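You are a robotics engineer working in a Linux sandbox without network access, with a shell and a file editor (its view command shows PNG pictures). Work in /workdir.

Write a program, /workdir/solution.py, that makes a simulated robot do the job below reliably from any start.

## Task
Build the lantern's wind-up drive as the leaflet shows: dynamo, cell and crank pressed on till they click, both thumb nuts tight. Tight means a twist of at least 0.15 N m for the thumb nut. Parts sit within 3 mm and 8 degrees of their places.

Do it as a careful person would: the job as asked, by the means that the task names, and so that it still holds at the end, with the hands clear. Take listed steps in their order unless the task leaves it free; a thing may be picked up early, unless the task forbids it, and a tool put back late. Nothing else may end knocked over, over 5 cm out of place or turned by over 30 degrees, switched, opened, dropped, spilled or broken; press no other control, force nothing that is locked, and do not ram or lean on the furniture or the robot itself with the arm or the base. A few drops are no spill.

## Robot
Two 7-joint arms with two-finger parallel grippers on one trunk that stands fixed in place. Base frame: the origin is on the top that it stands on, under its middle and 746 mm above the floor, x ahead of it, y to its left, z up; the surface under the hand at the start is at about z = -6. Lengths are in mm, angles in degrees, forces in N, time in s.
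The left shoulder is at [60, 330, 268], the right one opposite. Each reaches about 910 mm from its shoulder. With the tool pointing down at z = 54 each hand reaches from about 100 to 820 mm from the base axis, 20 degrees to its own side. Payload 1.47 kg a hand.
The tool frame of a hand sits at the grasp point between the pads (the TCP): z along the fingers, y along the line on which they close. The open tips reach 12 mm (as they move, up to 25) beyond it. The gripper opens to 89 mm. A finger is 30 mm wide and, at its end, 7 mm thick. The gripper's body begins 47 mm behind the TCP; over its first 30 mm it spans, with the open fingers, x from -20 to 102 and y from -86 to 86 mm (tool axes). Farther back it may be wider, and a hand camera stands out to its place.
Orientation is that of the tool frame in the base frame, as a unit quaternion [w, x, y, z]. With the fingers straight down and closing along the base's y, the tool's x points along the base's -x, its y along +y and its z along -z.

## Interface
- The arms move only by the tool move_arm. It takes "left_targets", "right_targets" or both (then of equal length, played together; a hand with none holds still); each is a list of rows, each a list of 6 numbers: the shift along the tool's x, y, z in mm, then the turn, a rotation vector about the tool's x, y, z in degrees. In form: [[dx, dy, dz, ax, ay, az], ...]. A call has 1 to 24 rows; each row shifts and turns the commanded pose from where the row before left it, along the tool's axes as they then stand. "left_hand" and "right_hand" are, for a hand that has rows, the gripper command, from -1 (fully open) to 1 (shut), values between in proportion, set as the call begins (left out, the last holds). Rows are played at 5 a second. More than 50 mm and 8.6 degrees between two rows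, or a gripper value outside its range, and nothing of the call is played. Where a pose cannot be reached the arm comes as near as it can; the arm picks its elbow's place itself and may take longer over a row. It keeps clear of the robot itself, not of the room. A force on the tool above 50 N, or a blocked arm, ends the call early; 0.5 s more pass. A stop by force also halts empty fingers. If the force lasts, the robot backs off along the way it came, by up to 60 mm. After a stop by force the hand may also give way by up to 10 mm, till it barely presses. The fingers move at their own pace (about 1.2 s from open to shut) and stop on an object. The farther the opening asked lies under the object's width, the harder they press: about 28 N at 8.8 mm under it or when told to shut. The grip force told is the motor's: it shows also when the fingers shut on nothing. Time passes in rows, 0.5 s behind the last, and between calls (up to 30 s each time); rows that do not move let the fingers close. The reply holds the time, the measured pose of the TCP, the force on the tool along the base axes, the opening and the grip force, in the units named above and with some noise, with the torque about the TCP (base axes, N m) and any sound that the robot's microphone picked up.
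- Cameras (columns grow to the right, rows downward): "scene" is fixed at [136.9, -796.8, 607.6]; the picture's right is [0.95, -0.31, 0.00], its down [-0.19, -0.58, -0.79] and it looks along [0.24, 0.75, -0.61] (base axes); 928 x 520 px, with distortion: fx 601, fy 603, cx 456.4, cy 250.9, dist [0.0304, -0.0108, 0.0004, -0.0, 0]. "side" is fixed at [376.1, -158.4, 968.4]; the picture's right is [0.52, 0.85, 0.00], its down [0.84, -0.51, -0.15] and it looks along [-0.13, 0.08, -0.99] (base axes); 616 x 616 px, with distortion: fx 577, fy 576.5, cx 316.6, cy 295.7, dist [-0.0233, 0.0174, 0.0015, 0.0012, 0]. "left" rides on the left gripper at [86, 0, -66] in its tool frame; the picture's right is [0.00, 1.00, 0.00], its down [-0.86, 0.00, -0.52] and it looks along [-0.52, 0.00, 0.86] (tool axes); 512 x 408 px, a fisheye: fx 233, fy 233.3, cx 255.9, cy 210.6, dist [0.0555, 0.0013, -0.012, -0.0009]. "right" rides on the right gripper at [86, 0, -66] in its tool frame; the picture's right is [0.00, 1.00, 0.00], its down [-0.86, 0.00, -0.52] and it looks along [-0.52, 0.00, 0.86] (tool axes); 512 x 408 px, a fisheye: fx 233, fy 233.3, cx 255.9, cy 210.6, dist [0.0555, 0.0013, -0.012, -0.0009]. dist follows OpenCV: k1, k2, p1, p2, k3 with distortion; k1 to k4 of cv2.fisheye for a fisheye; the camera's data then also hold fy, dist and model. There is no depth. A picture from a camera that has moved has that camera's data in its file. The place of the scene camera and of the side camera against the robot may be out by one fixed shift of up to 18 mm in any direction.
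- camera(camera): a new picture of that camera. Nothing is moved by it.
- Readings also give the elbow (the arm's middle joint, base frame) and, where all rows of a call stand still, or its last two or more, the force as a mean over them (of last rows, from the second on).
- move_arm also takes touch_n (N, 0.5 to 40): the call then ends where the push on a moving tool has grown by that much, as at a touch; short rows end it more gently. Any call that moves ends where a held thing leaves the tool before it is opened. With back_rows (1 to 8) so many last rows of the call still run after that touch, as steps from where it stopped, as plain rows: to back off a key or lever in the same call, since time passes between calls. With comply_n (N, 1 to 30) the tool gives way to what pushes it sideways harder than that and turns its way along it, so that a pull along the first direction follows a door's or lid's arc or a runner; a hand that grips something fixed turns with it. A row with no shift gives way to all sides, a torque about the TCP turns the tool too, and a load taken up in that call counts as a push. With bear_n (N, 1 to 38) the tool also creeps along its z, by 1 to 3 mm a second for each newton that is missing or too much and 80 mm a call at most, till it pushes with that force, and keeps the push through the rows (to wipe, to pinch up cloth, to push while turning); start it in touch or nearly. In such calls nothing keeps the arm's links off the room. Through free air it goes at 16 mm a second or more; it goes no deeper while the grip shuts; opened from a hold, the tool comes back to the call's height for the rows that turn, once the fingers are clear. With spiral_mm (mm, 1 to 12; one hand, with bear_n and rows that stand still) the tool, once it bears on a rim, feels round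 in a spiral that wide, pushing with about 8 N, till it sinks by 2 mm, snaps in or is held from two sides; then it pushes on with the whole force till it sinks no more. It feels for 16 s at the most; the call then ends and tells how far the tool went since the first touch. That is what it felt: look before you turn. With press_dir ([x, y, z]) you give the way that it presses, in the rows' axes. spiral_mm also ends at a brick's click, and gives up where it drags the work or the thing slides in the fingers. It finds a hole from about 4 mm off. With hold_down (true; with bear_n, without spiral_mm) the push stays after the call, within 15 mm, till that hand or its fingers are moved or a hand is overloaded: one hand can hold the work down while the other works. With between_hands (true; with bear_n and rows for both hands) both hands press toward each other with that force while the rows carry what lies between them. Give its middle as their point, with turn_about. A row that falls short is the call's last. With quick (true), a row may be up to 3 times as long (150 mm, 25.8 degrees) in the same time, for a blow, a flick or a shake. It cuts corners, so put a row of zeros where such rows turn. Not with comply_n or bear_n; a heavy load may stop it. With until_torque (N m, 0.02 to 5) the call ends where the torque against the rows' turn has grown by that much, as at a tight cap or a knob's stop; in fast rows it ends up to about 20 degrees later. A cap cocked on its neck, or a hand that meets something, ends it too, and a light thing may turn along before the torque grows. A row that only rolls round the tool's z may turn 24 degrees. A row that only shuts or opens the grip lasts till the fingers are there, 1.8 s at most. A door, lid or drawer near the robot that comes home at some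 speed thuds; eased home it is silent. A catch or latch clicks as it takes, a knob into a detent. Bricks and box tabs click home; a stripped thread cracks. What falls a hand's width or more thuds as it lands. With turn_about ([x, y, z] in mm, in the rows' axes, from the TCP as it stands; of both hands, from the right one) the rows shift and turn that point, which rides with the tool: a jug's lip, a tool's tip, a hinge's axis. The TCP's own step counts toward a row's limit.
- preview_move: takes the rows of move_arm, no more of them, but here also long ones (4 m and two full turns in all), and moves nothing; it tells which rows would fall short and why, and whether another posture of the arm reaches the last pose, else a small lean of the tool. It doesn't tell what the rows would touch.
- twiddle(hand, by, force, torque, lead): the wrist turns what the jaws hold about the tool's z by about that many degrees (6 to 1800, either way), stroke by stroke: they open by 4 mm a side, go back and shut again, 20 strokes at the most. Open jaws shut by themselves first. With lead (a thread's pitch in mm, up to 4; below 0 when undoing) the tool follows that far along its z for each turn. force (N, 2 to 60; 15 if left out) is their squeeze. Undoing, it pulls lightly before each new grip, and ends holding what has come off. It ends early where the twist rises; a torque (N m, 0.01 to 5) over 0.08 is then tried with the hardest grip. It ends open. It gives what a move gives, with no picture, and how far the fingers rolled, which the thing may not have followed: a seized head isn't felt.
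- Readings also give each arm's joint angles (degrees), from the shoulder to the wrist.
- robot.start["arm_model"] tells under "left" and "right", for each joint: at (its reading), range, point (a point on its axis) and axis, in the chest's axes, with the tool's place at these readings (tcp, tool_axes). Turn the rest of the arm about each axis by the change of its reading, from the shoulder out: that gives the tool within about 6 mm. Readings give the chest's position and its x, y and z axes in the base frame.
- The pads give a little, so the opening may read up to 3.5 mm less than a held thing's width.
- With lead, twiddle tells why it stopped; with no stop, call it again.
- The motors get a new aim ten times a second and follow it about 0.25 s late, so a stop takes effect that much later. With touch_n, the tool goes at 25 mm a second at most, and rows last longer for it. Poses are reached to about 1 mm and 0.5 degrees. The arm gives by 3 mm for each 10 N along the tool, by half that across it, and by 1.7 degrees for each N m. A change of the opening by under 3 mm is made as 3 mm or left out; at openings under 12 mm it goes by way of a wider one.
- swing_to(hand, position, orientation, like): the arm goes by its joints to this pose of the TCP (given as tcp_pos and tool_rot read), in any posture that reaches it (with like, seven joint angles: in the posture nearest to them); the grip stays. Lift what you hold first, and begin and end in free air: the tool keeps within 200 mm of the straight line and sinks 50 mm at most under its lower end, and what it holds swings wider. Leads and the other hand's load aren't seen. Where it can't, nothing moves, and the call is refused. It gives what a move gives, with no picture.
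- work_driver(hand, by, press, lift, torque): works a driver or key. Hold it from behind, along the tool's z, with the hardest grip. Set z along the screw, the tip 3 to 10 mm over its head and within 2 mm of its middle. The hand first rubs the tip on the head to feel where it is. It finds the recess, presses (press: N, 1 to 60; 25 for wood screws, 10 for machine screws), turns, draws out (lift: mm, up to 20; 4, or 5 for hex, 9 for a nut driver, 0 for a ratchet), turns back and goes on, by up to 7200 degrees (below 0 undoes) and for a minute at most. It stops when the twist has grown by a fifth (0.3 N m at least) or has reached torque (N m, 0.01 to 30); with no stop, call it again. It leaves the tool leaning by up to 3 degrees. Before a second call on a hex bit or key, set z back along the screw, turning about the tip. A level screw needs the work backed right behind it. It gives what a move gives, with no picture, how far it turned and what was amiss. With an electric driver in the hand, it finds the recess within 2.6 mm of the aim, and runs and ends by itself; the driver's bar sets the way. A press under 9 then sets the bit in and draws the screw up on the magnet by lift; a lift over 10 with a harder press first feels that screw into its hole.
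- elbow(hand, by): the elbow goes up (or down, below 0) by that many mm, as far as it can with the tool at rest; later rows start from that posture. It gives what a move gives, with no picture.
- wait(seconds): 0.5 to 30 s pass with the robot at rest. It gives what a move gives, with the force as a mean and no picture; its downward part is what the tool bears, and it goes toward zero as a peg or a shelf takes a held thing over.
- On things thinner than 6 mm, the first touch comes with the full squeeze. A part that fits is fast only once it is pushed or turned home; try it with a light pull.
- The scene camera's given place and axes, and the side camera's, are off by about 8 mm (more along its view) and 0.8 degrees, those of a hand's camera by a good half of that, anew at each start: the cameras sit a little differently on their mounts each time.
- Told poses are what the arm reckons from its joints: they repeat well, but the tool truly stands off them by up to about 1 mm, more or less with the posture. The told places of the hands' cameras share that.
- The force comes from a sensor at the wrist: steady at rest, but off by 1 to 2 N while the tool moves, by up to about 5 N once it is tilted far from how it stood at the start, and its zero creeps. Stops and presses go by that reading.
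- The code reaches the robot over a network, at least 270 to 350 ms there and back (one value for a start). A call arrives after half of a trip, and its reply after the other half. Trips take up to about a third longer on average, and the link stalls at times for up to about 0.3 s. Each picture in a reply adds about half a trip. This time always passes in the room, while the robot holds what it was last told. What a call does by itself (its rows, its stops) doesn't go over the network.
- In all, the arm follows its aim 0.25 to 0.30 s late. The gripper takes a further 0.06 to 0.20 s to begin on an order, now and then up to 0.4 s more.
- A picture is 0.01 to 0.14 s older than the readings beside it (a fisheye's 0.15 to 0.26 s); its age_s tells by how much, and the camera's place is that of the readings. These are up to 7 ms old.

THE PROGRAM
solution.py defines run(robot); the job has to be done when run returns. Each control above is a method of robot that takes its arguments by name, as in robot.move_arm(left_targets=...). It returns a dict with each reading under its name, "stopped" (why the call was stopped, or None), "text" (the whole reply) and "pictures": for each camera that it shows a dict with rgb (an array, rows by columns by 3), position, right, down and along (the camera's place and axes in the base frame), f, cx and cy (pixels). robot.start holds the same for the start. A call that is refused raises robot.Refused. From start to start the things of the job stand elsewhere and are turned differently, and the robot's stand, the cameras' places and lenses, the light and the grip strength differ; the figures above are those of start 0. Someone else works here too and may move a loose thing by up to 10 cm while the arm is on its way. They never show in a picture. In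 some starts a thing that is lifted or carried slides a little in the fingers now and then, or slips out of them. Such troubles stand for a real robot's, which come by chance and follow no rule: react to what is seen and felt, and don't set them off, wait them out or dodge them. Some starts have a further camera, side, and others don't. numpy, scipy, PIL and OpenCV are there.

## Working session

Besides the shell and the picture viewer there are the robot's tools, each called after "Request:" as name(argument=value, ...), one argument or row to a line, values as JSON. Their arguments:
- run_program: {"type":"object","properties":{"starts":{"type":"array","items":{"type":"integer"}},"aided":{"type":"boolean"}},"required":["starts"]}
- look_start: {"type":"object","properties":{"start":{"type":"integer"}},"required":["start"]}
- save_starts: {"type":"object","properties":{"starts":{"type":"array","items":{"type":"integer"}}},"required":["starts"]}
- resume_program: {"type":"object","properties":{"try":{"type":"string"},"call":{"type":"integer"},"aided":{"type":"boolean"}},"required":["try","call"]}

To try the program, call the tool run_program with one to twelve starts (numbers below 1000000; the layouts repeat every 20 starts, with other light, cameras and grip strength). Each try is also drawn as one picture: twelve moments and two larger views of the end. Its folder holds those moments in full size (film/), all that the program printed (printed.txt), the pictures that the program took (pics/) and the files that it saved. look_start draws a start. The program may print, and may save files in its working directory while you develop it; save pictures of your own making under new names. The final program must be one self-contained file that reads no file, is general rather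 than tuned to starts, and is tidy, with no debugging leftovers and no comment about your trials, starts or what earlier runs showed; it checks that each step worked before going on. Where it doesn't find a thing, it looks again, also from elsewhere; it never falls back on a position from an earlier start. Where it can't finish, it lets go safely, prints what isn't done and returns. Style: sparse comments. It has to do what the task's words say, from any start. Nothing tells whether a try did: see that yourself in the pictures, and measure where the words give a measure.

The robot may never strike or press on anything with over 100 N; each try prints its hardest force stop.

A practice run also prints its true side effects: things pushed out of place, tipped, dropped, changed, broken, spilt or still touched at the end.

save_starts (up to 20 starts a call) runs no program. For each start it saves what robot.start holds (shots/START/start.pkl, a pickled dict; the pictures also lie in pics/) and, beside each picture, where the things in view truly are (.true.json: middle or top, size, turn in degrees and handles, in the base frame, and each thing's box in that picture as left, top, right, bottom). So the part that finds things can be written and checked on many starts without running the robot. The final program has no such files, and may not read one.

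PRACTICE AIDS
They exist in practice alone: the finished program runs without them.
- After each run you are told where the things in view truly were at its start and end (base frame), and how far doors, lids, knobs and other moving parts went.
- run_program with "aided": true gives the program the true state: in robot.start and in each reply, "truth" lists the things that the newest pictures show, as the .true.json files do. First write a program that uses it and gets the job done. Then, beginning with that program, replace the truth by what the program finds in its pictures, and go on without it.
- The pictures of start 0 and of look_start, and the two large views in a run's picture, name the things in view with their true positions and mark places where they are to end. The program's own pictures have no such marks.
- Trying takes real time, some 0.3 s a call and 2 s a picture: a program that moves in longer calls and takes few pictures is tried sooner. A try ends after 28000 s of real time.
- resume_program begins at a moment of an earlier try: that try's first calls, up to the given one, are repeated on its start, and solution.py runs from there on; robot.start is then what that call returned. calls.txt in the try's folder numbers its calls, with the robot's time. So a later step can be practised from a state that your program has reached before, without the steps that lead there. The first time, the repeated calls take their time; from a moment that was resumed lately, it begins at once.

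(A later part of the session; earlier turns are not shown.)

```bash
cd /workdir && cat src/h_grasp.py; sed -n 1,170p src/i_job.py
```

```text
# ---------------------------------------------------------------- grasps

LEANS = (-66, -57, -45, -33, -20, -10, 0, 10, 20, 33, 45, 57, 66)


class Grasp:
    """A tool pose in a part's axes, with the place between the pads that it closes on."""

    def __init__(self, cost, tool, point, width):
        self.cost, self.tool, self.point, self.width = cost, tool, np.array(point, float), width
        self.lean = angle(tool[:3, 2], -Z)


class Stance:
    """How an arm stands over a tool pose: posture, finger opening and the height it comes down from."""

    def __init__(self, cost, tool, joints, opening, rise):
        self.cost, self.tool, self.joints, self.opening, self.rise = cost, tool, joints, opening, rise
        self.hover = shift(0, 0, rise) @ tool


class Plan:
    """A pick, and stances at the part's seat (direct) or at a free spot to set it down."""

    def __init__(self, arm, grasp, pick, places, direct, extra=0.0):
        def bother(place):
            return place.cost + np.abs(place.joints - pick.joints).max() / 250

        self.arm, self.grasp, self.pick, self.places, self.direct = arm, grasp, pick, sorted(places, key=bother), direct
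        self.cost = grasp.cost + pick.cost + bother(self.places[0]) + extra


def cheapest_first(options):
    return sorted(filter(None, options), key=lambda option: option.cost)


def top_grasps(thing):
    """Grasps across an upright part; a leaning hand takes it with the low corner of its pads."""
    kind = thing.kind
    level = heading(thing.pose[2, :3]) if kind.round and thing.tilt > 1 else 0
    for yaw, lean, higher in itertools.product(range(0, 360, 15 if kind.round else 180), range(-30, 31, 10), (0, 1.2, 2.6)):
        aside = np.clip(0.5 * lean, -8, 8)
        height = kind.tips + higher + (15 - abs(aside)) * np.sin(np.radians(abs(lean)))
        tool = shift(0, 0, height) @ turn(Z, level + yaw) @ DOWN @ turn(Y, lean) @ shift(aside, 0, -tip_reach(kind.width))
        slope = abs((thing.pose @ tool)[2, 1])
        yield Grasp(12 * slope + higher + abs(lean) / 10 + bool(lean), tool, Z * min(height + 4, kind.height), kind.width)


def slanted_grasps(thing, space):
    """Grasps with the pads upright and the hand leaning about them, each as deep as the ground allows."""
    kind, pose = thing.kind, thing.pose
    if kind is CRANK:
        holds = [(X, [16.5, 0, kind.waist], 53), (Z, [0, 0, 7.7], 15.5), (Y, [0, 0, 9], 20)]
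    elif kind is PLATE:
        holds = [(Y, kind.middle, 30), (Z, kind.middle, 5)]
    else:
        yaws = heading(pose[2, :3]) + np.array([0, 45, 90, 135] if abs(pose[2, 2]) > 0.9 else [0, -12, 12])
        holds = [(turn(Z, yaw)[:3, 1], [0, 0, kind.waist], kind.width) for yaw in yaws] + [(Z, kind.middle, kind.height)]
    for (axis, point, width), sign in itertools.product(holds, (1, -1)):
        y = sign * pose[:3, :3] @ axis
        if abs(y[2]) > 0.55:
            continue
        R = np.eye(4)
        x = unit(np.cross(Z, y))
        R[:3, :3] = np.stack([x, y, np.cross(x, y)], 1)
        pads = Shape(boxes=finger_boxes(width)[:2] + finger_boxes(width + 8)[:2]).surface(8.0)
        for lean, aside in itertools.product(LEANS, range(-10, 11, 2)):
            tool = placed(R @ turn(Y, lean), apply(pose, point)) @ shift(-aside, 0, -tip_reach(width))
            depths = np.arange(1.5, 12.1, 0.5)
            free = space.room(apply(tool, pads + depths[:, None, None] * Z), 2.5).min(1)
            depths = depths[np.minimum.accumulate(free) > 1.2]
            if len(depths):
                cost = 10 * abs(y[2]) + 12 / min(depths[-1], 15 - abs(aside)) + (lean / 60) ** 4 - 1
                yield Grasp(cost, inv(pose) @ tool @ shift(0, 0, depths[-1]), point, width)


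def stand_ups(thing, grasp):
    """Attitudes in which the grasp can let go of the part over the origin: (cost, pose)."""
    kind, tool = thing.kind, thing.pose @ grasp.tool
    y = unit(tool[:3, 1] * [1, 1, 0])
    level = placed(align(tool[:3, 1], y) @ thing.pose, 0)
    tilt = heading([level[2, 2], np.cross(Z, level[:3, 2]) @ y])
    if abs(grasp.tool[2, 1]) > 0.5:
        ways = [(20.0, align(level[:3, 0], level[:3, 0] * [1, 1, 0]) @ level if not kind.round else level)]
    else:
        topple = np.degrees(np.arctan2(kind.width, kind.height))
        lefts = [(0, 0.0), (0.3 * topple, 50 / topple), (0.6 * topple, 130 / topple), (0.9 * topple, 12.0)]
        ways = [(cost, turn(y, sign * left - tilt) @ level) for left, cost in lefts + [(90, 20.0)] * (abs(tilt) > 60)
                for sign in (1, -1) if left <= abs(tilt) + 10 and (sign * tilt >= 0 or abs(tilt) > 150)]
    corners = hand_shape(int(grasp.width), int(grasp.width) + 10).corners
    for cost, T in ways:
        T = shift(*-apply(T, kind.middle)[:2], -apply(T, kind.points)[:, 2].min()) @ T
        lean = angle((T @ grasp.tool)[:3, 2], -Z)
        fall = max(1.6 - apply(T @ grasp.tool, corners)[:, 2].min(), 0)
        if lean < 72 and fall < 9:
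            yield cost + 0.5 * fall + (lean / 60) ** 4, shift(0, 0, fall) @ T


class Planner(Scene):
    def __init__(self, robot):
        super().__init__(robot)
        self.tried = []

    def stance(self, arm, T, width, space, slacks, rise):
        for slack in slacks:
            gaps = [space.hand_gap(T, width, width + slack)]
            if min(gaps[0]) > 0.85:
                gaps += [space.hand_gap(shift(0, 0, up) @ T, width, width + slack) for up in np.linspace(0, rise, 4)[1:]]
            if np.min(gaps) > 0.85:
                strain, joints = self.posture(arm, [shift(0, 0, rise) @ T, T], space)
                cost = strain + 0.4 * (slacks[0] - slack) + 0.4 * max(6 - min(gaps)[0], 0)
                return None if joints is None else Stance(cost, T, joints, width + slack, rise)
        return None

    def pick_stance(self, arm, thing, grasp, space):
        T = thing.pose @ grasp.tool
        low = apply(T, hand_shape(int(grasp.width)).corners)[:, 2].min()
        rise = apply(thing.pose, thing.kind.points)[:, 2].max() - low + 12
        stance = self.stance(arm, T, grasp.width, space, (14, 9, 5), rise)
        for old in self.tried if stance else ():
            far, turned = norm(T[:3, 3] - old[:3, 3]), norm(rotvec(inv(old) @ T))
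            stance.cost += 3 * (far < 15 and turned < 35) + 5 * (far < 4 and turned < 7)
        return stance

    def seat_stances(self, arm, seat, grasp, space):
        home, kind = self.frame @ seat.pose, seat.kind
        rise = next(up for up in np.arange(seat.depth + 9, 400, 2)
                    if all(space.gap(kind.shape, kind.points, shift(0, 0, z) @ home)[0] > 0.9 for z in (up - 8, up)))
        stances = cheapest_first(self.stance(arm, home @ turn(Z, yaw) @ grasp.tool, grasp.width, space, (9, 6), rise)
                                 for yaw in range(0, 360, 15 if kind.round else 360))
        for stance in stances:
            outwards = (self.frame[:3, 0] * seat.pose[0, 3]) @ stance.tool[:3, 0]
            stance.cost += (abs(seat.pose[0, 3]) - outwards) / 200
        return stances

    def direct_plans(self, arm, thing, seat):
        kind, space, plans, places = thing.kind, self.space(thing), [], {}
        grasps = top_grasps(thing) if thing.tilt < 33 else slanted_grasps(thing, space) if kind in (AXLE, PLATE) else ()
        for grasp in cheapest_first(grasps):
            if len(plans) > 5 and grasp.cost + 0.5 > min(plan.cost - plan.places[0].cost for plan in plans):
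                break
            pick = grasp.lean < (1 if kind is NUT else 60) and self.pick_stance(arm, thing, grasp, space)
            alike = tuple(grasp.tool[2].round(2)) if kind.round else grasp
            if pick and alike not in places:
                places[alike] = self.seat_stances(arm, seat, grasp, space)
            if pick and places[alike]:
                plans.append(Plan(arm, grasp, pick, places[alike], True))
        return plans

    def free_spots(self, thing, space):
        spots = apply(self.board, list(itertools.product(range(-215, 216, 43), range(-160, 81, 40), [0])))
        room = np.array([norm(space.points[:, :2] - spot[:2]).min() for spot in spots]) - thing.kind.radius
        cost = np.maximum(45 - room, 0) / 10 + norm(spots - thing.centre) / 400 + np.maximum(290 - spots[:, 0], 0) / 50
        return [(cost[i], spots[i]) for i in np.argsort(cost)[:8] if room[i] > 8]

    def regrasp_plans(self, arm, thing):
        """Ways to stand the part up on a free spot of the board."""
        space, plans, picks, tried = self.space(thing), [], {}, 0
        spots = self.free_spots(thing, space)
        grasps = [*(top_grasps(thing) if thing.tilt < 33 else ()), *(slanted_grasps(thing, space) if thing.tilt > 5 else ())]
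        ways = [(grasp.cost + cost, grasp, T) for grasp in grasps for cost, T in stand_ups(thing, grasp)
                if thing.kind is not AXLE or abs(T[2, 2]) < 0.01]
        for cost, grasp, T in sorted(ways, key=lambda way: way[0]):
            bar = sorted([plan.cost for plan in plans] + [np.inf] * 3)[2]
            if cost + 1.5 > bar or tried > 16:
                break
            if grasp not in picks:
                picks[grasp] = self.pick_stance(arm, thing, grasp, space)
            if not picks[grasp] or cost + picks[grasp].cost + 1.5 > bar:
                continue
            tried, places = tried + 1, []
            for far, spot in spots:
                if len(places) > 2 and far + 1 > min(place.cost for place in places):
                    break
                for place in cheapest_first(
                        self.stance(arm, shift(spot) @ turn(Z, yaw) @ T @ grasp.tool, grasp.width, space, (10,),
                                    thing.kind.height + 15) for yaw in range(0, 360, 30)):
                    place.cost += far
                    places.append(place)
            if places:
                plans.append(Plan(arm, grasp, picks[grasp], places, False, cost - grasp.cost + 4))
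        return plans

    def plans(self, thing, seat, arms):
        """Ways to bring the part nearer to its seat, the best first; the first arm is preferred."""
        plans = []
        for direct, (rank, arm) in itertools.product((True, False), enumerate(arms)):
            if not plans or plans[0].cost > (2 if direct else 7) + 2 * rank:
                self.use(arm)
                for plan in self.direct_plans(arm, thing, seat) if direct else self.regrasp_plans(arm, thing):
                    plan.cost += 1.5 * rank
                    plans = cheapest_first(plans + [plan])
        return plans


# ---------------------------------------------------------------- the job

PITCH = 1.0
TIGHT, AMPLY_TIGHT = 0.165, 0.2
ATTEMPTS = 16
PROBES = [r * turn(Z, a)[:2, 0] for r, step in ((0, 360), (1.2, 60), (2.4, 30)) for a in range(0, 360, step)]


class Load:
    """A thing in a hand: its pose in tool axes, the opening on it, and the stance it was picked in."""

    def __init__(self, thing, held, width, origin):
        self.thing, self.held, self.width, self.origin = thing, held, width, origin


class Job(Planner):
    def __init__(self, robot):
        super().__init__(robot)
        self.arm, self.last_seen, self.done = self.arms["right"], None, []

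    def offset(self, seat, T):
        return inv(self.frame @ seat.pose) @ T

    def take_stance(self, arm, stances, space):
        for stance in stances[:8]:
            with contextlib.suppress(NoWay):
                self.go(arm, stance.hover, space, stance.joints, [stance.tool])
                return stance
        raise NoWay(f"no free way for the {arm.name} arm")

    def pick(self, thing, plan):
        arm, kind, grasp = plan.arm, thing.kind, plan.grasp
        self.use(arm)
        self.open_to(arm, plan.pick.opening)
        self.take_stance(arm, [plan.pick], self.space())
        self.arm, view, solids = arm, self.snap(arm), self.solids(thing)
        pose = fit_part([view], kind, thing.pose, solids, (0.5, 0.5, 0.01, 0.01, 0.01, 0.3), (3, 2, 1.5))
        count, score = edge_score(view, kind.shape, pose, solids, kind.rough)
        self.robot.note('plan', thing.kind.name, arm.name, plan.direct, [plan.grasp.cost, plan.pick.cost, plan.places[0].cost], 'lean', angle(plan.pick.tool[:3, 2], -Z), angle(plan.places[0].tool[:3, 2], -Z), 'left', angle((plan.places[0].tool @ inv(grasp.tool))[:3, 2], Z))  #dbg
        self.robot.note('pregrasp', kind.name, count, score, pose[:3, 3] - thing.pose[:3, 3])  #dbg
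        if count > 25 and score < 0.15 * self.strictness:
            raise Unseen(f"the {kind.name} has moved")
        if count > 25:
            thing.pose = pose
        T = thing.pose @ grasp.tool
        arm.steer(shift(0, 0, plan.pick.rise - 8) @ T, touch_n=5) or arm.steer(T, touch_n=5)
        if not arm.is_at(T, 1.8):
            raise Trouble(f"something is in the way at the {kind.name}")
        arm.grip(0)
        if abs(arm.opening - grasp.width) > 3.5:
            arm.grip(plan.pick.opening)
            self.forget(thing)
            raise Trouble(f"the fingers missed the {kind.name}")
        held = inv(arm.pose) @ thing.pose
        point = apply(held, grasp.point)
        held = shift(0, -point[1], 0) @ about(point, align((held @ grasp.tool)[:3, 1], Y)) @ held
        arm.load = Load(thing, held, arm.opening, Stance(0, arm.pose, plan.pick.joints, plan.pick.opening, plan.pick.rise))
        self.snap(arm)  #dbg

    def release(self, arm, stance):
        load, arm.load = arm.load, None
        load.thing.pose = arm.pose @ load.held
        arm.grip(stance.opening)
        arm.rise(stance.rise + 15)

    def set_down(self, arm, stances):
        stance = self.take_stance(arm, stances, self.space(arm.load.thing))
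        arm.steer(shift(0, 0, 8) @ stance.tool, touch_n=4) or arm.steer(stance.tool, 1.2, touch_n=4)
        elsewhere = [other for other in stances if norm(other.tool[:3, 3] - stance.tool[:3, 3]) > 70]
        if elsewhere and not arm.is_at(stance.tool, 6):
            return self.set_down(arm, elsewhere)
        self.release(arm, stance)

    def insert(self, arm, seat, goal):
        """Lower the part onto its seat. Where it bears on a rim, lift it and try beside, the way the rim pushed."""
        def left():
            return self.offset(seat, arm.pose @ arm.load.held)[2, 3]

        def slides_on(to):
            if 1 < left() < seat.depth - 2.1 and seat.kind is not NUT:
                arm.rise(-left() - 1, 4.0, touch_n=5)
                where('down')  #dbg
            return left() < to

        def where(tag):  #dbg
            self.robot.note(tag, self.offset(seat, arm.pose @ arm.load.held)[:3, 3], rotvec(arm.pose @ inv(home)))  #dbg

        home, entered = self.frame @ goal @ inv(arm.load.held), 2.5 if seat.kind is PLATE else seat.depth - 2.1
        free, untried, hints = arm.read("ft_force"), list(PROBES), []
        while len(hints) < 11:
            aside = untried.pop(np.argmin(norm(untried - np.mean(hints, 0)) + 0.8 * norm(untried)) if hints else 0)
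            for up, step in ((left() - 1, 5), (seat.depth + 4.5, 2), (seat.depth + 2, 2), (seat.depth - 3.4, 1)):
                if up < left() - 0.5 and arm.steer(shift(*aside, up) @ home, step, touch_n=3.5):
                    break
            where('probe' if hints else 'entry')  #dbg
            if slides_on(1.5 if seat.depth > 12 else entered):
                return True
            hints.append(aside + 1.5 * unit((arm.push(8) - free)[:2]))
            where('push')  #dbg
            if slides_on(entered):
                return True
            arm.rise(max(seat.depth - left(), 0) + 4, 2.0)
        return False

    def mount(self, arm, seat, plan):
        thing = arm.load.thing
        stance = self.take_stance(arm, plan.places, self.space(thing))
        goal = seat.pose @ turn(Z, heading(self.offset(seat, stance.tool @ inv(plan.grasp.tool))[:, 0]))
        self.sounds.clear()
        for _ in range(2):
            arm.rest()
            view = self.snap(arm)
            arm.load.held = fit_held(view, thing.kind, arm.load.held)
            thing.pose = view.tool @ arm.load.held
            self.track_frame(view)
            if self.insert(arm, seat, goal):
                break
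            arm.follow([stance.hover], 5.0)
        else:
            raise Trouble(f"the {seat.kind.name} does not find its place")
        if thing.kind is NUT:
            self.screw(arm, 300)
        self.release(arm, stance)
        thing.seat = seat
        thing.pose = shift(0, 0, max(self.offset(seat, thing.pose)[2, 3], 0) * (seat.depth < 12)) @ self.frame @ goal
        self.check(arm, thing)

    def check(self, arm, thing):
        """Look at a part on its seat from above; returns how high over the seat it stands."""
        kind, view = thing.kind, self.snap(arm)
        self.track_frame(view)
        solids = self.solids(thing)
        thing.pose = fit_part([view], kind, thing.pose, solids, (0.1, 0.1, 2, 0.1, 0.1, 3))
        self.robot.note('seated', kind.name, edge_score(view, kind.shape, thing.pose, solids, kind.rough), self.offset(thing.seat, thing.pose)[:3, 3], heading(self.offset(thing.seat, thing.pose)[:, 0]))  #dbg
        if edge_score(view, kind.shape, thing.pose, solids, kind.rough)[1] < 0.2 * self.strictness:
            thing.seat = None
            raise Unseen(f"the {kind.name} does not sit in its place")
        return self.offset(thing.seat, thing.pose)[2, 3]

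    def stand_over(self, arm, point, opening, yaws=None):
        """Bring the upright finger tips 8 mm over the point; returns the pose with them at it."""
        self.open_to(arm, opening)
        space, stances = self.space(), []
        for yaw in range(0, 360, 20) if yaws is None else yaws:
            T = shift(point + tip_reach(opening) * Z) @ turn(Z, heading(self.frame[:, 0]) + yaw) @ DOWN
            strain, q = self.posture(arm, [shift(0, 0, 8) @ T], space)
            if q is not None:
                stances.append(Stance(strain + abs(q[6] - arm.joints[6]) / 200 + (abs(q[6]) > 120), T, q, opening, 8))
        return self.take_stance(arm, cheapest_first(stances), space).tool

    def clicked(self):
        return [sound for sound in self.sounds if sound in ("snap", "click", "pop")][-1:] in (["snap"], ["click"])

    def press_home(self, arm, thing):
        home = self.frame @ thing.seat.pose
        left = max(thing.pose[2, 3] - home[2, 3], 0)
        T = shift(0, 0, -left) @ self.stand_over(arm, apply(home, (thing.kind.crown + left) * Z), 0)
        arm.steer(shift(0, 0, -2) @ T, 1.5, touch_n=3)
        for force in (16, 27, 38, 38):
            arm.push(force)
            self.robot.note('press', force, arm.pose[2, 3] - T[2, 3], self.sounds)  #dbg
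            if self.clicked():
                break
        left = arm.pose[2, 3] - T[2, 3]
        thing.pose = placed(thing.pose, home[:3, 3] + max(left, 0) * Z)
        arm.rise(35)
        self.open_to(arm, 45)
        self.check(arm, thing)
```

```bash
cd /workdir && sed -n 171,400p src/i_job.py; cat dbg.py dev.py ed.py mk.sh show.py tb.sh seg.sh
```

```text
        if abs(left) > 2.8 or not self.clicked():
            raise Trouble(f"the {thing.kind.name} has not clicked home")

    def square_crank(self, arm, thing):
        """Bring the knob into line with the frame between the closing fingers."""
        x, _, radius, _, top = CRANK.shape.cyls[1]
        T = self.stand_over(arm, apply(self.frame @ thing.seat.pose, [x, 0, top - 8]), 50, (0, 180))
        if arm.steer(T, 2.0, touch_n=4):
            raise Trouble("something is in the way at the crank's knob")
        arm.grip(2 * radius + 1)
        arm.grip(45)
        arm.rise(35)
        thing.pose = self.frame @ thing.seat.pose
        self.check(arm, thing)

    def screw(self, arm, degrees):
        reply = arm.call("twiddle", hand=arm.name, by=degrees, force=15 if degrees > 0 else 40,
                         torque=0.06 if degrees > 0 else 0.4, lead=PITCH * float(np.sign(degrees)))
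        arm.aim = arm.pose
        if arm.opening < NUT.width + 4:
            arm.grip(NUT.width + 10)
        return reply["stopped"]

    def wring(self, arm):
        """Roll the hard-gripped nut a little at a time; returns the twist that it withstood."""
        arm.rest()
        free, twists = arm.read("wrist_torque")[2], [0.0]
        arm.grip(0)
        while len(twists) < 8 and sorted(twists)[-2:][0] < AMPLY_TIGHT:
            arm.play([[0, 0, 0, 0, 0, 1.2]] * 3 + [STILL] * 3)
            twists.append(arm.read("wrist_torque")[2] - free)
        self.robot.note('twists', free, twists)  #dbg
        arm.grip(NUT.width + 10)
        arm.aim = arm.pose
        return sorted(twists)[-2]

    def tighten(self, arm, thing):
        seat, opening, tips = thing.seat, NUT.width + 10, NUT.tips + 1

        def straddle():
            left = np.clip(self.offset(seat, thing.pose)[2, 3], 0, seat.depth)
            arm.steer(self.stand_over(arm, apply(self.frame @ seat.pose, (left + tips) * Z), opening), 2.0, touch_n=4)

        def look():
            left = self.offset(seat, arm.pose)[2, 3] - tips - tip_reach(opening)
            thing.pose = self.frame @ seat.pose @ shift(0, 0, max(left, 0))
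            arm.rise(35)
            return self.check(arm, thing)

        for _ in range(4):
            straddle()
            stopped, gap = self.screw(arm, 1150), look()
            if stopped:
                break
        straddle()
        twist, gap = self.wring(arm), min(gap, look())
        if twist < TIGHT:
            raise Trouble("a thumb nut is not tight")
        if gap > 3.5:
            straddle()
            self.screw(arm, -400)
            raise Trouble("a thumb nut has jammed on its stud")

    def advance(self, seat):
        """Bring a loose part onto the seat, or into a better position for that."""
        def aside(thing):
            return norm(self.offset(seat, thing.pose)[:2, 3])

        if not self.loose(seat.kind):
            self.search(seat.kind, self.last_seen)
        thing = min(self.loose(seat.kind), key=lambda thing: (aside(thing) > 25, thing.tilt // 10))
        self.last_seen, arms = thing.centre, self.arms_for(thing.centre)
        self.arm = next((plan.arm for plan in self.plans(thing, seat, arms)), arms[0])
        try:
            self.inspect(self.arm, thing)
        except NoWay:
            self.arm = self.other(self.arm)
            self.inspect(self.arm, thing)
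        slack = (5, seat.depth + 3, 15) if seat.kind is NUT else (3, 3 if seat.depth > 12 else seat.depth - 1.5, 6)
        if np.less([aside(thing), abs(self.offset(seat, thing.pose)[2, 3]), thing.tilt], slack).all():
            thing.seat = seat
            return
        for plan in self.plans(thing, seat, [self.arm, self.other(self.arm)])[:8]:
            self.tried.append(plan.pick.tool)
            try:
                self.pick(thing, plan)
            except NoWay:
                self.robot.note('noway', plan.arm.name, plan.cost)  #dbg
                continue
            return self.mount(plan.arm, seat, plan) if plan.direct else self.set_down(plan.arm, plan.places)
        raise Trouble(f"no way to take hold of the {thing.kind.name}")

    def empty_hand(self, arm):
        """Put back what the hand still holds, and lift it into free air."""
        load = arm.load
        if load:
            with contextlib.suppress(Trouble):
                arm.rest()
                self.back_off(arm, self.space(load.thing))
                self.set_down(arm, [load.origin])
        if arm.load:
            arm.load, self.last_seen = None, apply(arm.pose @ load.held, load.thing.kind.middle)
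            self.things.remove(load.thing)
            if arm.opening > 0.6 * load.width:
                arm.rise(-arm.pose[2, 3], 4.0, touch_n=4)
                arm.grip(load.width + 10)
        self.back_off(arm, self.space())

    def fit(self, seat):
        for _ in range(5):
            thing = next((thing for thing in self.things if thing.seat is seat), None)
            if thing:
                break
            self.advance(seat)
        else:
            raise Trouble(f"the {seat.kind.name} does not come upright")
        if seat.clicks:
            self.press_home(self.arm, thing)
        if seat.kind is CRANK:
            self.square_crank(self.arm, thing)
        if seat.kind is NUT:
            self.tighten(self.arm, thing)
        thing.pose = self.frame @ seat.pose

    def persist(self, step, *args):
        """Carry out a step; after a mishap, clear the hands, look again and go on from there."""
        self.tried, self.strictness = [], 1.0
        for _ in range(ATTEMPTS - 1):
            try:
                return step(*args)
            except Trouble as trouble:
                self.robot.note('TROUBLE', trouble)  #dbg
                print(f"Trying again: {trouble}")
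                self.strictness *= 0.85 if isinstance(trouble, Unseen) else 1
                self.recover(isinstance(trouble, NoWay))
        step(*args)

    def recover(self, change_hands):
        for arm in self.arms.values() if self.frame is not None else ():
            with contextlib.suppress(Trouble):
                self.empty_hand(arm)
        if len(self.levels) == len(self.arms):
            self.arm = self.other(self.arm) if change_hands else self.arm
            with contextlib.suppress(Trouble):
                self.refind_frame(self.arm)

    def build(self):
        self.persist(self.survey)
        self.last_seen = self.frame[:3, 3]
        for seat in SEATS:
            self.persist(self.fit, seat)
            self.done.append(seat)

    def stand_clear(self):
        for arm in (self.arm, self.other(self.arm)) if self.frame is not None else ():
            with contextlib.suppress(Trouble):
                self.empty_hand(arm)
                self.park(arm, self.space())


def run(robot):
    robot = Spy(robot)  #dbg
    job = Job(robot)
    try:
        job.build()
        print("Done: the drive is built, its three press fits have clicked and both nuts are tight.")
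    except Trouble as trouble:
        left = ", ".join(seat.kind.name for seat in SEATS if seat not in job.done)
        print(f"Stopped because {trouble}. Not fitted: {left}.")
    finally:
        job.stand_clear()
        robot.close()  #dbg


import pickle, sys, time
class Spy:
    def __init__(s, robot, quiet=False):
        s.r = robot; s.start = robot.start; s.Refused = robot.Refused; s.n = 0; s.log = open('log.txt', 'w'); s.last = dict(robot.start)
    def __getattr__(s, name):
        def f(**a):
            s.n += 1
            try:
                r = getattr(s.r, name)(**a)
            except s.r.Refused as e:
                print(s.n, name, 'REFUSED', e, {k: np.round(v, 1).tolist() for k, v in a.items() if k in ('position', 'like')}, file=s.log, flush=True); raise
            s.last.update(r)
            h = a.get('hand') or ('left' if 'left_targets' in a else 'right' if 'right_targets' in a else getattr(s, 'h', 'right') if 'h' in s.__dict__ else 'right')
            s.h = h
            opts = {k: (np.round(np.sum(v, 0), 1).tolist() if 'targets' in k else round(v, 2) if isinstance(v, float) else v) for k, v in a.items() if k not in ('position', 'like', 'orientation', 'hand', 'press_dir')}
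            extra = [l for l in r['text'].split('\n') if not l.startswith(('left_', 'right_', 'chest', 'clock', 'left joints', 'right joints'))]
            st = f"t{r['clock']} p{r[h + '_tcp_pos']} F{r[h + '_ft_force']} M{r[h + '_wrist_torque']} o{r[h + '_opening']} g{r[h + '_finger_force']}" if h + '_tcp_pos' in r else ''
            if name == 'elbow' or 'reach' in r['text'] and name != 'preview_move': st += f" q{np.round(r[h + '_joint angles']).astype(int).tolist()}"
            print(s.n, h[0], name, str(opts).replace("'", '').replace(' ', ''), st.replace(', ', ','), ' | '.join(extra).replace('the force on the tool changed by as much as was asked', 'TOUCH').split('; the commanded pose now lies')[0] + (' HEARD ' + str(r['heard']) if r.get('heard') else ''), file=s.log, flush=True)
            return r
        return f
    def note(s, *a):
        def fmt(x):
            if isinstance(x, (float, np.floating)): return f'{x:.2f}'
            if isinstance(x, (list, tuple, np.ndarray)): return '[' + ','.join(map(fmt, x)) + ']'
            return str(x)
        print('##', f'@{s.n}', *map(fmt, a), file=s.log, flush=True)
    def keep(s, job, arm, pic):
        st = dict(n=s.n, hand=arm.name, pic=pic, tool=arm.pose, opening=arm.opening, fix=job.cameras[arm.name].fix, tint=job.cameras[arm.name].board_tint,
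                  frame=job.frame, board=job.board, things=[(t.kind.name, t.pose, SEATS.index(t.seat) if t.seat else None) for t in job.things],
                  load=arm.load and (arm.load.thing.kind.name, arm.load.held), truth=s.last.get('truth'), by=sys._getframe(2).f_code.co_name + '_' + sys._getframe(3).f_code.co_name)
        pickle.dump(st, open(f'k{s.n:04d}.pkl', 'wb'))
    def close(s):
        print('calls', s.n, 'cpu', round(time.process_time()), 'clock', s.last['clock'])

_run = run
def run(robot):
    import traceback
    try: _run(robot)
    except Exception as e:
        open('log.txt', 'a').write('## CRASH ' + traceback.format_exc()); print('CRASH', repr(e))
import pickle,glob,time,sys,os
for _f in sorted(glob.glob('/workdir/src/[a-z]_*.py')):
    exec(compile(open(_f).read(),_f,'exec'))
from vis import save,tile,look_at
RUNS=['005_start0','005_start2','005_start14','006_start4','006_start9','006_start13','006_start17','006_start18','006_start19']
def tool_of(r,h):
    T=shift(r[h+'_tcp_pos']); T[:3,:3]=Rot.from_quat(np.roll(r[h+'_tool_rot'],-1)).as_matrix(); return T
def load(run):
    cams={};out=[]
    for f in sorted(glob.glob(f'/workdir/runs/{run}/snap*.pkl')):
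        d=pickle.load(open(f,'rb')); p,r=d[:2]; w=os.path.basename(f)[:-4].split('_'); h='left' if 'left' in w else 'right'
        cams.setdefault(h,Camera(p))
        v=View(p,cams[h],tool_of(r,h),r[h+'_opening']); v.hand=h; v.tag=w[-1]; v.n=int(w[0][4:]); v.pic=p; v.r=r
        v.truth,v.c=d[2:] if len(d)>2 else (None,None)
        out.append(v)
    return out
def overlay(v,shape,T,px=300,solids=(),zoom=1.25,step=1.5):
    P,_=shape.edges(apply(inv(T),v.eye),step); al=v.project(apply(T,P))
    _,uv,_=v.outline(shape,T,step,solids)
    c=(al.min(0)+al.max(0))/2; k=px/(np.ptp(al,axis=0).max()*zoom)
    A=np.array([[-k,0,px/2+k*c[0]],[0,-k,px/2+k*c[1]]]);im=cv2.warpAffine((255*(np.clip(v.img,0,255)/255)**0.75).astype(np.uint8),A,(px,px),flags=cv2.INTER_CUBIC)
    for q in uv@A[:,:2].T+A[:,2]:
        q=np.round(q).astype(int)
        if px>=300: cv2.circle(im,tuple(q),1,(0,255,255),-1)
        elif 0<=q.min() and q.max()<px: im[q[1],q[0]]=(0,255,255)
    return im
np.set_printoptions(precision=2,suppress=True,linewidth=170)
def loadcal(run):
    vs=load(run); cf=f'/tmp/cal_{run}.pkl'
    if not os.path.exists(cf):
        o={}
        for h in HANDS:
            sv=[v for v in vs if v.hand==h and v.tag=='survey']; fv=[v for v in vs if v.hand==h and v.tag=='frame']
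            F=calibrate(sv+fv,fit_frame(sv[1],next(spot_frame(sv[1])),reaches=(8,6,4,3,2,1.5),lift=10)); o[h]=(F,sv[0].camera.fix)
        pickle.dump(o,open(cf,'wb'))
    o=pickle.load(open(cf,'rb'))
    for v in vs: v.F,v.camera.fix=o[v.hand]
    for h in HANDS:
        v=[v for v in vs if v.hand==h][1]; balance(v,v.F)
    return vs
TAGS=dict(yellow=YELLOW,blue=BLUE,white=WHITE,dynamo=DYNAMO,cell=CELL,nut=NUT,crank=CRANK)
def groups(tags=TAGS,runs=RUNS):
    for r in runs:
        vs=[v for v in loadcal(r) if not (r=='005_start14' and v.n>=32)]
        for k,g in itertools.groupby([v for v in vs if v.tag in tags],lambda v:(v.tag,tuple(v.c))):
            yield r,k[0],list(g)
class Fake:
    Refused=Exception
    def __init__(s,n): s.start=pickle.load(open(f'/workdir/shots/{n}/start.pkl','rb'))
    def note(s,*a): print('##',*[np.round(x,2) if isinstance(x,(float,np.ndarray)) else x for x in a])
KINDS={k.name:k for k in (YELLOW,BLUE,WHITE,DYNAMO,CELL,NUT,CRANK,AXLE,PLATE)}
def kept(pat,by=''):
    for f in sorted(glob.glob(f'/workdir/runs/{pat}.pkl')):
        d=pickle.load(open(f,'rb'))
        if by not in d['by']: continue
        c=Camera(d['pic']); c.fix=d['fix']; c.board_tint=d['tint']
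        v=View(d['pic'],c,d['tool'],d['opening']); v.d=d; v.f=f[14:-4]
        yield v
def put(arm,T,q=None,op=None):
    q=arm.chain.posture(T) if q is None else arm.chain.solve(T,q)
    arm.readings.update({arm.name+'_tcp_pos':T[:3,3],arm.name+'_tool_rot':np.roll(Rot.from_matrix(T[:3,:3]).as_quat(),1),arm.name+'_joint angles':q}); arm.aim=T
    if op is not None: arm.readings[arm.name+'_opening']=op
def job_at(v):
    j=Job(Fake(int(v.f.split('start')[1].split('/')[0])%20)); d=v.d
    j.frame,j.board=d['frame'],d['board']; j.levels={h:j.board[2,3] for h in HANDS}
    for k,T,s in d['things']:
        t=Thing(KINDS[k],T); t.seat=None if s is None else SEATS[s]; j.things.append(t)
    put(j.arms[d['hand']],d['tool'],op=d['opening'])
    return j
TN={'storage cell':'cell','lantern crank':'crank'}
def truth_at(run,n):
    """last known true centres up to call n"""
    out={}
    for f in sorted(glob.glob(f'/workdir/runs/{run}/k*.pkl')):
        if int(f[-8:-4])>n: break
        tr=pickle.load(open(f,'rb'))['truth'] or []
        for name in {t['name'] for t in tr}:
            new=[np.array(t['centre'],float) for t in tr if t['name']==name and 'centre' in t]
            k=TN.get(name,name); out[k]=new+(out.get(k,[])[:4] if k in('thumb nut','axle') else [])
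    return out
import re
class F:
    def __init__(s,f): s.f='/workdir/src/'+f; s.s=open(s.f).read()
    def rep(s,a,b):
        assert s.s.count(a)==1,(s.s.count(a),a); s.s=s.s.replace(a,b); return s.save()
    def fn(s,name,new):
        """replace def/class `name` (any indent) by new text"""
        m=list(re.finditer(r'^( *)(def|class) '+name+r'\b',s.s,re.M)); assert len(m)==1,(name,len(m)); m=m[0]
        e=re.compile(r'\n+(?= {0,%d}[^ \n)])|\n*\Z'%len(m.group(1))).search(s.s,m.end())
        s.s=s.s[:m.start()]+new.strip('\n')+s.s[e.start():]
        if not new.strip(): s.s=re.sub(r'\n{4,}(?= )','\n\n',re.sub(r'\n{4,}(?=\S)','\n\n\n',s.s))
        return s.save()
    def save(s): open(s.f,'w').write(s.s); return s
cd /workdir; cat src/[a-z]_*.py dbg.py > solution.py; python3 -m pyflakes solution.py 2>/dev/null; python3 -c "import solution"
# show.py out cols px pat... : kept views with the believed scene drawn in
exec(open('/workdir/dev.py').read())
def drawn(v,k=1.0,crop=(60,40,452,330)):
    im=cv2.resize((255*(v.img/255)**0.8).astype(np.uint8),None,fx=k,fy=k,interpolation=cv2.INTER_CUBIC); d=v.d
    so=[(FRAME,d['frame'])]+[(KINDS[n].shape,T) for n,T,s in d['things']]
    for i,(sh,P) in enumerate(so):
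        for q in v.outline(sh,P,3,so[:i]+so[i+1:])[1]:
            x,y=np.round((q+.5)*k-.5).astype(int); im[y,x]=(0,255,255)
    return im[int(crop[1]*k):int(crop[3]*k),int(crop[0]*k):int(crop[2]*k)]
if len(sys.argv)>2:
    c=int(sys.argv[1]); ims=[drawn(v,float(sys.argv[2])) for p in sys.argv[3:] for v in kept(p)]; ims+=[0*ims[0]]*(-len(ims)%c)
    cv2.imwrite('/tmp/a.png',np.vstack([np.hstack(ims[i:i+c]) for i in range(0,len(ims),c)])[...,::-1])
# notes round each trouble: tb.sh RUN [before] [after]
for d in runs/$1; do echo "== $d"; grep '^##' $d/log.txt | grep -v 'identify.*False' | grep -B${2:-3} -A${3:-2} TROUBLE | sed 's/^## //; s/\(\.[0-9]\)[0-9]\([],]\)/\1\2/g' | tr '\n' ';' | sed 's/;--;/\n/g'; echo; done
# seg.sh RUN from to
sh lg.sh runs/$1 | awk -v a=$2 -v b=$3 '{n=($1=="##")?substr($2,2)+0:$1+0} n>=a && n<=b' | grep -v 'every row is in reach' | sed 's/ M\[[^]]*\]//; s/ HEARD.*//; s/stopped in row \([0-9]*\) ([a-z]* hand):/r\1/' | cut -c1-${4:-230}
```

```bash
cd /workdir && for r in 012_start10 012_start18; do echo == $r; grep -n 'TROUBLE' runs/$r/log.txt | head -5; ls runs/$r/k*.pkl | wc -l; done; cat lg.sh; pgrep -af python | head; df -h /workdir | tail -1
```

```text
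== 012_start10
252:## @209 TROUBLE the axle slipped out
425:## @362 TROUBLE no axle is to be seen
514:## @449 TROUBLE no axle is to be seen
601:## @534 TROUBLE no axle is to be seen
687:## @618 TROUBLE no axle is to be seen
410
== 012_start18
295:## @243 TROUBLE the axle slipped out
426:## @363 TROUBLE no axle is to be seen
518:## @453 TROUBLE no axle is to be seen
616:## @549 TROUBLE no axle is to be seen
711:## @642 TROUBLE no axle is to be seen
410
grep -v 'camera' $1/log.txt | sed 's/\(right\|left\)_targets://; s/\(right\|left\)_hand/h/; s/{seconds:0.5}//;s/\.0,/,/g; s/\.0\]/]/g; s/move_arm/mv/; s/-0,/0,/g; s/lantern //g; s/, /,/g'
/dev/vda        252G  5.7G   76G   8% /
```

```bash
cd /workdir && ps -o pid,ppid,etime,cmd -p 5840; wc -l /tmp/mc.txt; grep -c NOPLAN /tmp/mc.txt; sh seg.sh 012_start10 195 222 200; echo; sh seg.sh 012_start18 230 250 200; ls runs/012_start10/k0[23]*.pkl | xargs -n1 basename | tr '\n' ' '
```

```text
  PID  PPID     ELAPSED CMD
159 /tmp/mc.txt
0
195 l mv {[-32.8,-35.8,-13.1,0,0.2,-29.8]} t435.2 p[228.2,124.1,101] F[0.1,0.1,0.7] o45.2 g0.0 
198 l mv {[-40.3,-1.1,2.3,0.6,-0.2,90.3]} t440.7 p[208.8,83.3,99.2] F[-0.1,0.2,0.4] o45.2 g0.0 
## @199 inspect axle 0.68 [234.58,207.54,34.75] 0.13 [0.22,0.79,-0.89] -0.90
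200 l mv {[0,0,0,0,0,0],h:0.55} t445.1 p[208.8,83.4,99.2] F[-0.1,-0.1,0.8] o20.0 g0.1 
202 l mv {[-10.7,-113.8,1.1,4.7,-7.3,69.6]} t449.4 p[233.8,207.8,106.7] F[-0.6,-0.2,0.6] o20.0 g0.1 
## @203 plan axle left True [2.00,0.22,0.17] lean 10.00 10.00 left 0.00
## @203 pregrasp axle 70 0.71 [-0.46,-0.24,0.00]
204 l mv {touch_n:5,[1.3,0,7.7,-0.1,-0.4,-0]} t451.3 p[233.5,207.6,98.8] F[0,-0.1,1.1] o20.0 g0.1 
205 l mv {touch_n:5,[4.1,-0.3,23.2,-0.3,0.2,0]} t453.2 p[234.1,208.4,75.3] F[0,-0.5,0.8] o20.0 g0.0 
206 l mv {[0,0,0,0,0,0],h:1.0} t454.9 p[234.1,208.4,75.4] F[0,-0.5,0.7] o6.1 g27.0 
209 l mv {[159.5,-10.9,-65.9,-7.5,-0.6,-44.2]} t458.1 p[340.4,147.5,147.9] F[0,-0.4,1] o0.0 g21.6 r7 the held thing left the tool; the commanded pose is now the measured one
## @209 TROUBLE the axle slipped out
210 l wait  t459.5 p[340.1,147.7,147.9] F[-0.2,-0.1,1] o0.0 g21.5 
212 l mv {[-7.2,-0.6,-44.2,0,0,0]} t461.6 p[339.7,147.5,192.7] F[-0.4,-0.2,0.5] o0.0 g20.7 
214 l mv {[0,0,0,0,0,0],h:-1.0} t464.3 p[339.8,147.3,192.4] F[-0.5,-0.2,0.8] o88.7 g0.0 
216 l mv {[30.9,37.1,-12.5,-0.8,9.3,-0.1]} t466.1 p[355.8,100.2,200.1] F[-0.4,0.1,0.6] o88.7 g0.1 
## @217 frame 0.43 [-0.17,-0.48] -0.08
219 l mv {[-52.9,-88.1,112.1,-0.4,0.1,-90]} t474.0 p[261.5,172.1,88.3] F[-0.1,0,0.7] o88.7 g0.0 
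222 l mv {[12.7,-13,0,0.1,0,122.6]} t480.3 p[273.1,190,88.6] F[0.1,-0.3,0.6] o88.7 g0.0 

231 l mv {[2.2,-89.9,-1.4,0,0,0.1]} t473.7 p[196,26.5,90.2] F[0.2,0.2,-0.5] o30.8 g0.0 
## @232 inspect axle 0.59 [167.87,80.89,35.16] 0.26 [0.75,0.07,-0.08] -0.09
233 l mv {[0,0,0,0,0,0],h:0.55} t477.0 p[196.3,26.4,90.5] F[-0.3,0.1,-0.4] o19.6 g0.2 
235 l mv {[10.2,21.2,-25,1.8,1.8,-82.4]} t481.5 p[175.4,44.9,114.8] F[-0.1,-0.3,-0.6] o19.6 g0.1 
236 l mv {[-29.7,-6.4,7.7,2.6,-1,-89.4]} t485.6 p[168.3,80.4,106.3] F[-0.1,0,-0.6] o19.6 g0.2 
## @237 plan axle left True [0.00,0.00,0.01] lean 0.00 0.00 left 0.00
## @237 pregrasp axle 70 0.73 [0.12,0.31,-0.00]
238 l mv {touch_n:5,[-0.6,-0.6,9.7,0.1,-0.2,0.2]} t487.4 p[168.5,81.8,96.1] F[0.2,0.4,-0.1] o19.6 g0.1 
239 l mv {touch_n:5,[-0.2,0.7,23.1,0,0.2,0.1]} t489.2 p[167.7,80.8,73.2] F[0.4,0.1,-0.3] o19.6 g0.1 
240 l mv {[0,0,0,0,0,0],h:1.0} t490.7 p[167.6,80.8,73.2] F[0.2,-0.4,-0.3] o6.0 g26.7 
243 l mv {[223.8,39.4,-44.9,-0.6,0.9,30.5]} t494.1 p[285.8,-36.8,159.1] F[0.3,-0.3,-0.1] o0.0 g22.6 heard: thud | r8 the held thing left the tool; the commanded pose is now the measured one
## @243 TROUBLE the axle slipped out
244 l wait  t495.4 p[285.7,-36.5,158.9] F[0.1,0.2,-0.2] o0.0 g22.2 
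246 l mv {[0.7,-1.4,-33.3,0,0,0]} t497.2 p[285.9,-36.4,193] F[0.2,-0.3,-0.4] o0.0 g22.4 
248 r elbow {by:200} t499.3 p[291,-559.8,270.3] F[0.2,0.1,0.3] o14.8 g0.1 q[-44,-30,-1,138,0,72,-90] right hand out of reach,approached as far as the arm can: row 1
249 l mv {[0,0,0,0,0,0],h:-1.0} t501.6 p[286,-36.4,192.6] F[0.1,0.1,-0.7] o88.8 g0.0 
k0203.pkl k0207.pkl k0217.pkl k0220.pkl k0224.pkl k0228.pkl k0232.pkl k0236.pkl k0240.pkl k0250.pkl k0254.pkl k0257.pkl k0261.pkl k0266.pkl k0270.pkl k0274.pkl k0284.pkl k0289.pkl k0292.pkl k0295.pkl k0298.pkl k0305.pkl k0312.pkl k0315.pkl k0319.pkl k0322.pkl k0325.pkl k0328.pkl k0331.pkl k0334.pkl k0337.pkl k0341.pkl k0344.pkl k0349.pkl k0352.pkl k0355.pkl k0358.pkl k0362.pkl k0371.pkl k0374.pkl k0379.pkl k0382.pkl k0386.pkl k0392.pkl k0398.pkl 
```

```bash
cd /workdir && kill 5840; python3 show.py 3 1.5 012_start10/k0217 012_start10/k0220 012_start10/k0224 012_start10/k0228 012_start10/k0232 012_start10/k0236; ls runs/012_start18/k02*.pkl | xargs -n1 basename | tr '\n' ' '
```

```text
k0200.pkl k0204.pkl k0208.pkl k0218.pkl k0226.pkl k0229.pkl k0232.pkl k0237.pkl k0241.pkl k0252.pkl k0255.pkl k0258.pkl k0261.pkl k0265.pkl k0269.pkl k0273.pkl k0282.pkl k0286.pkl k0289.pkl k0292.pkl k0295.pkl k0298.pkl 
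```

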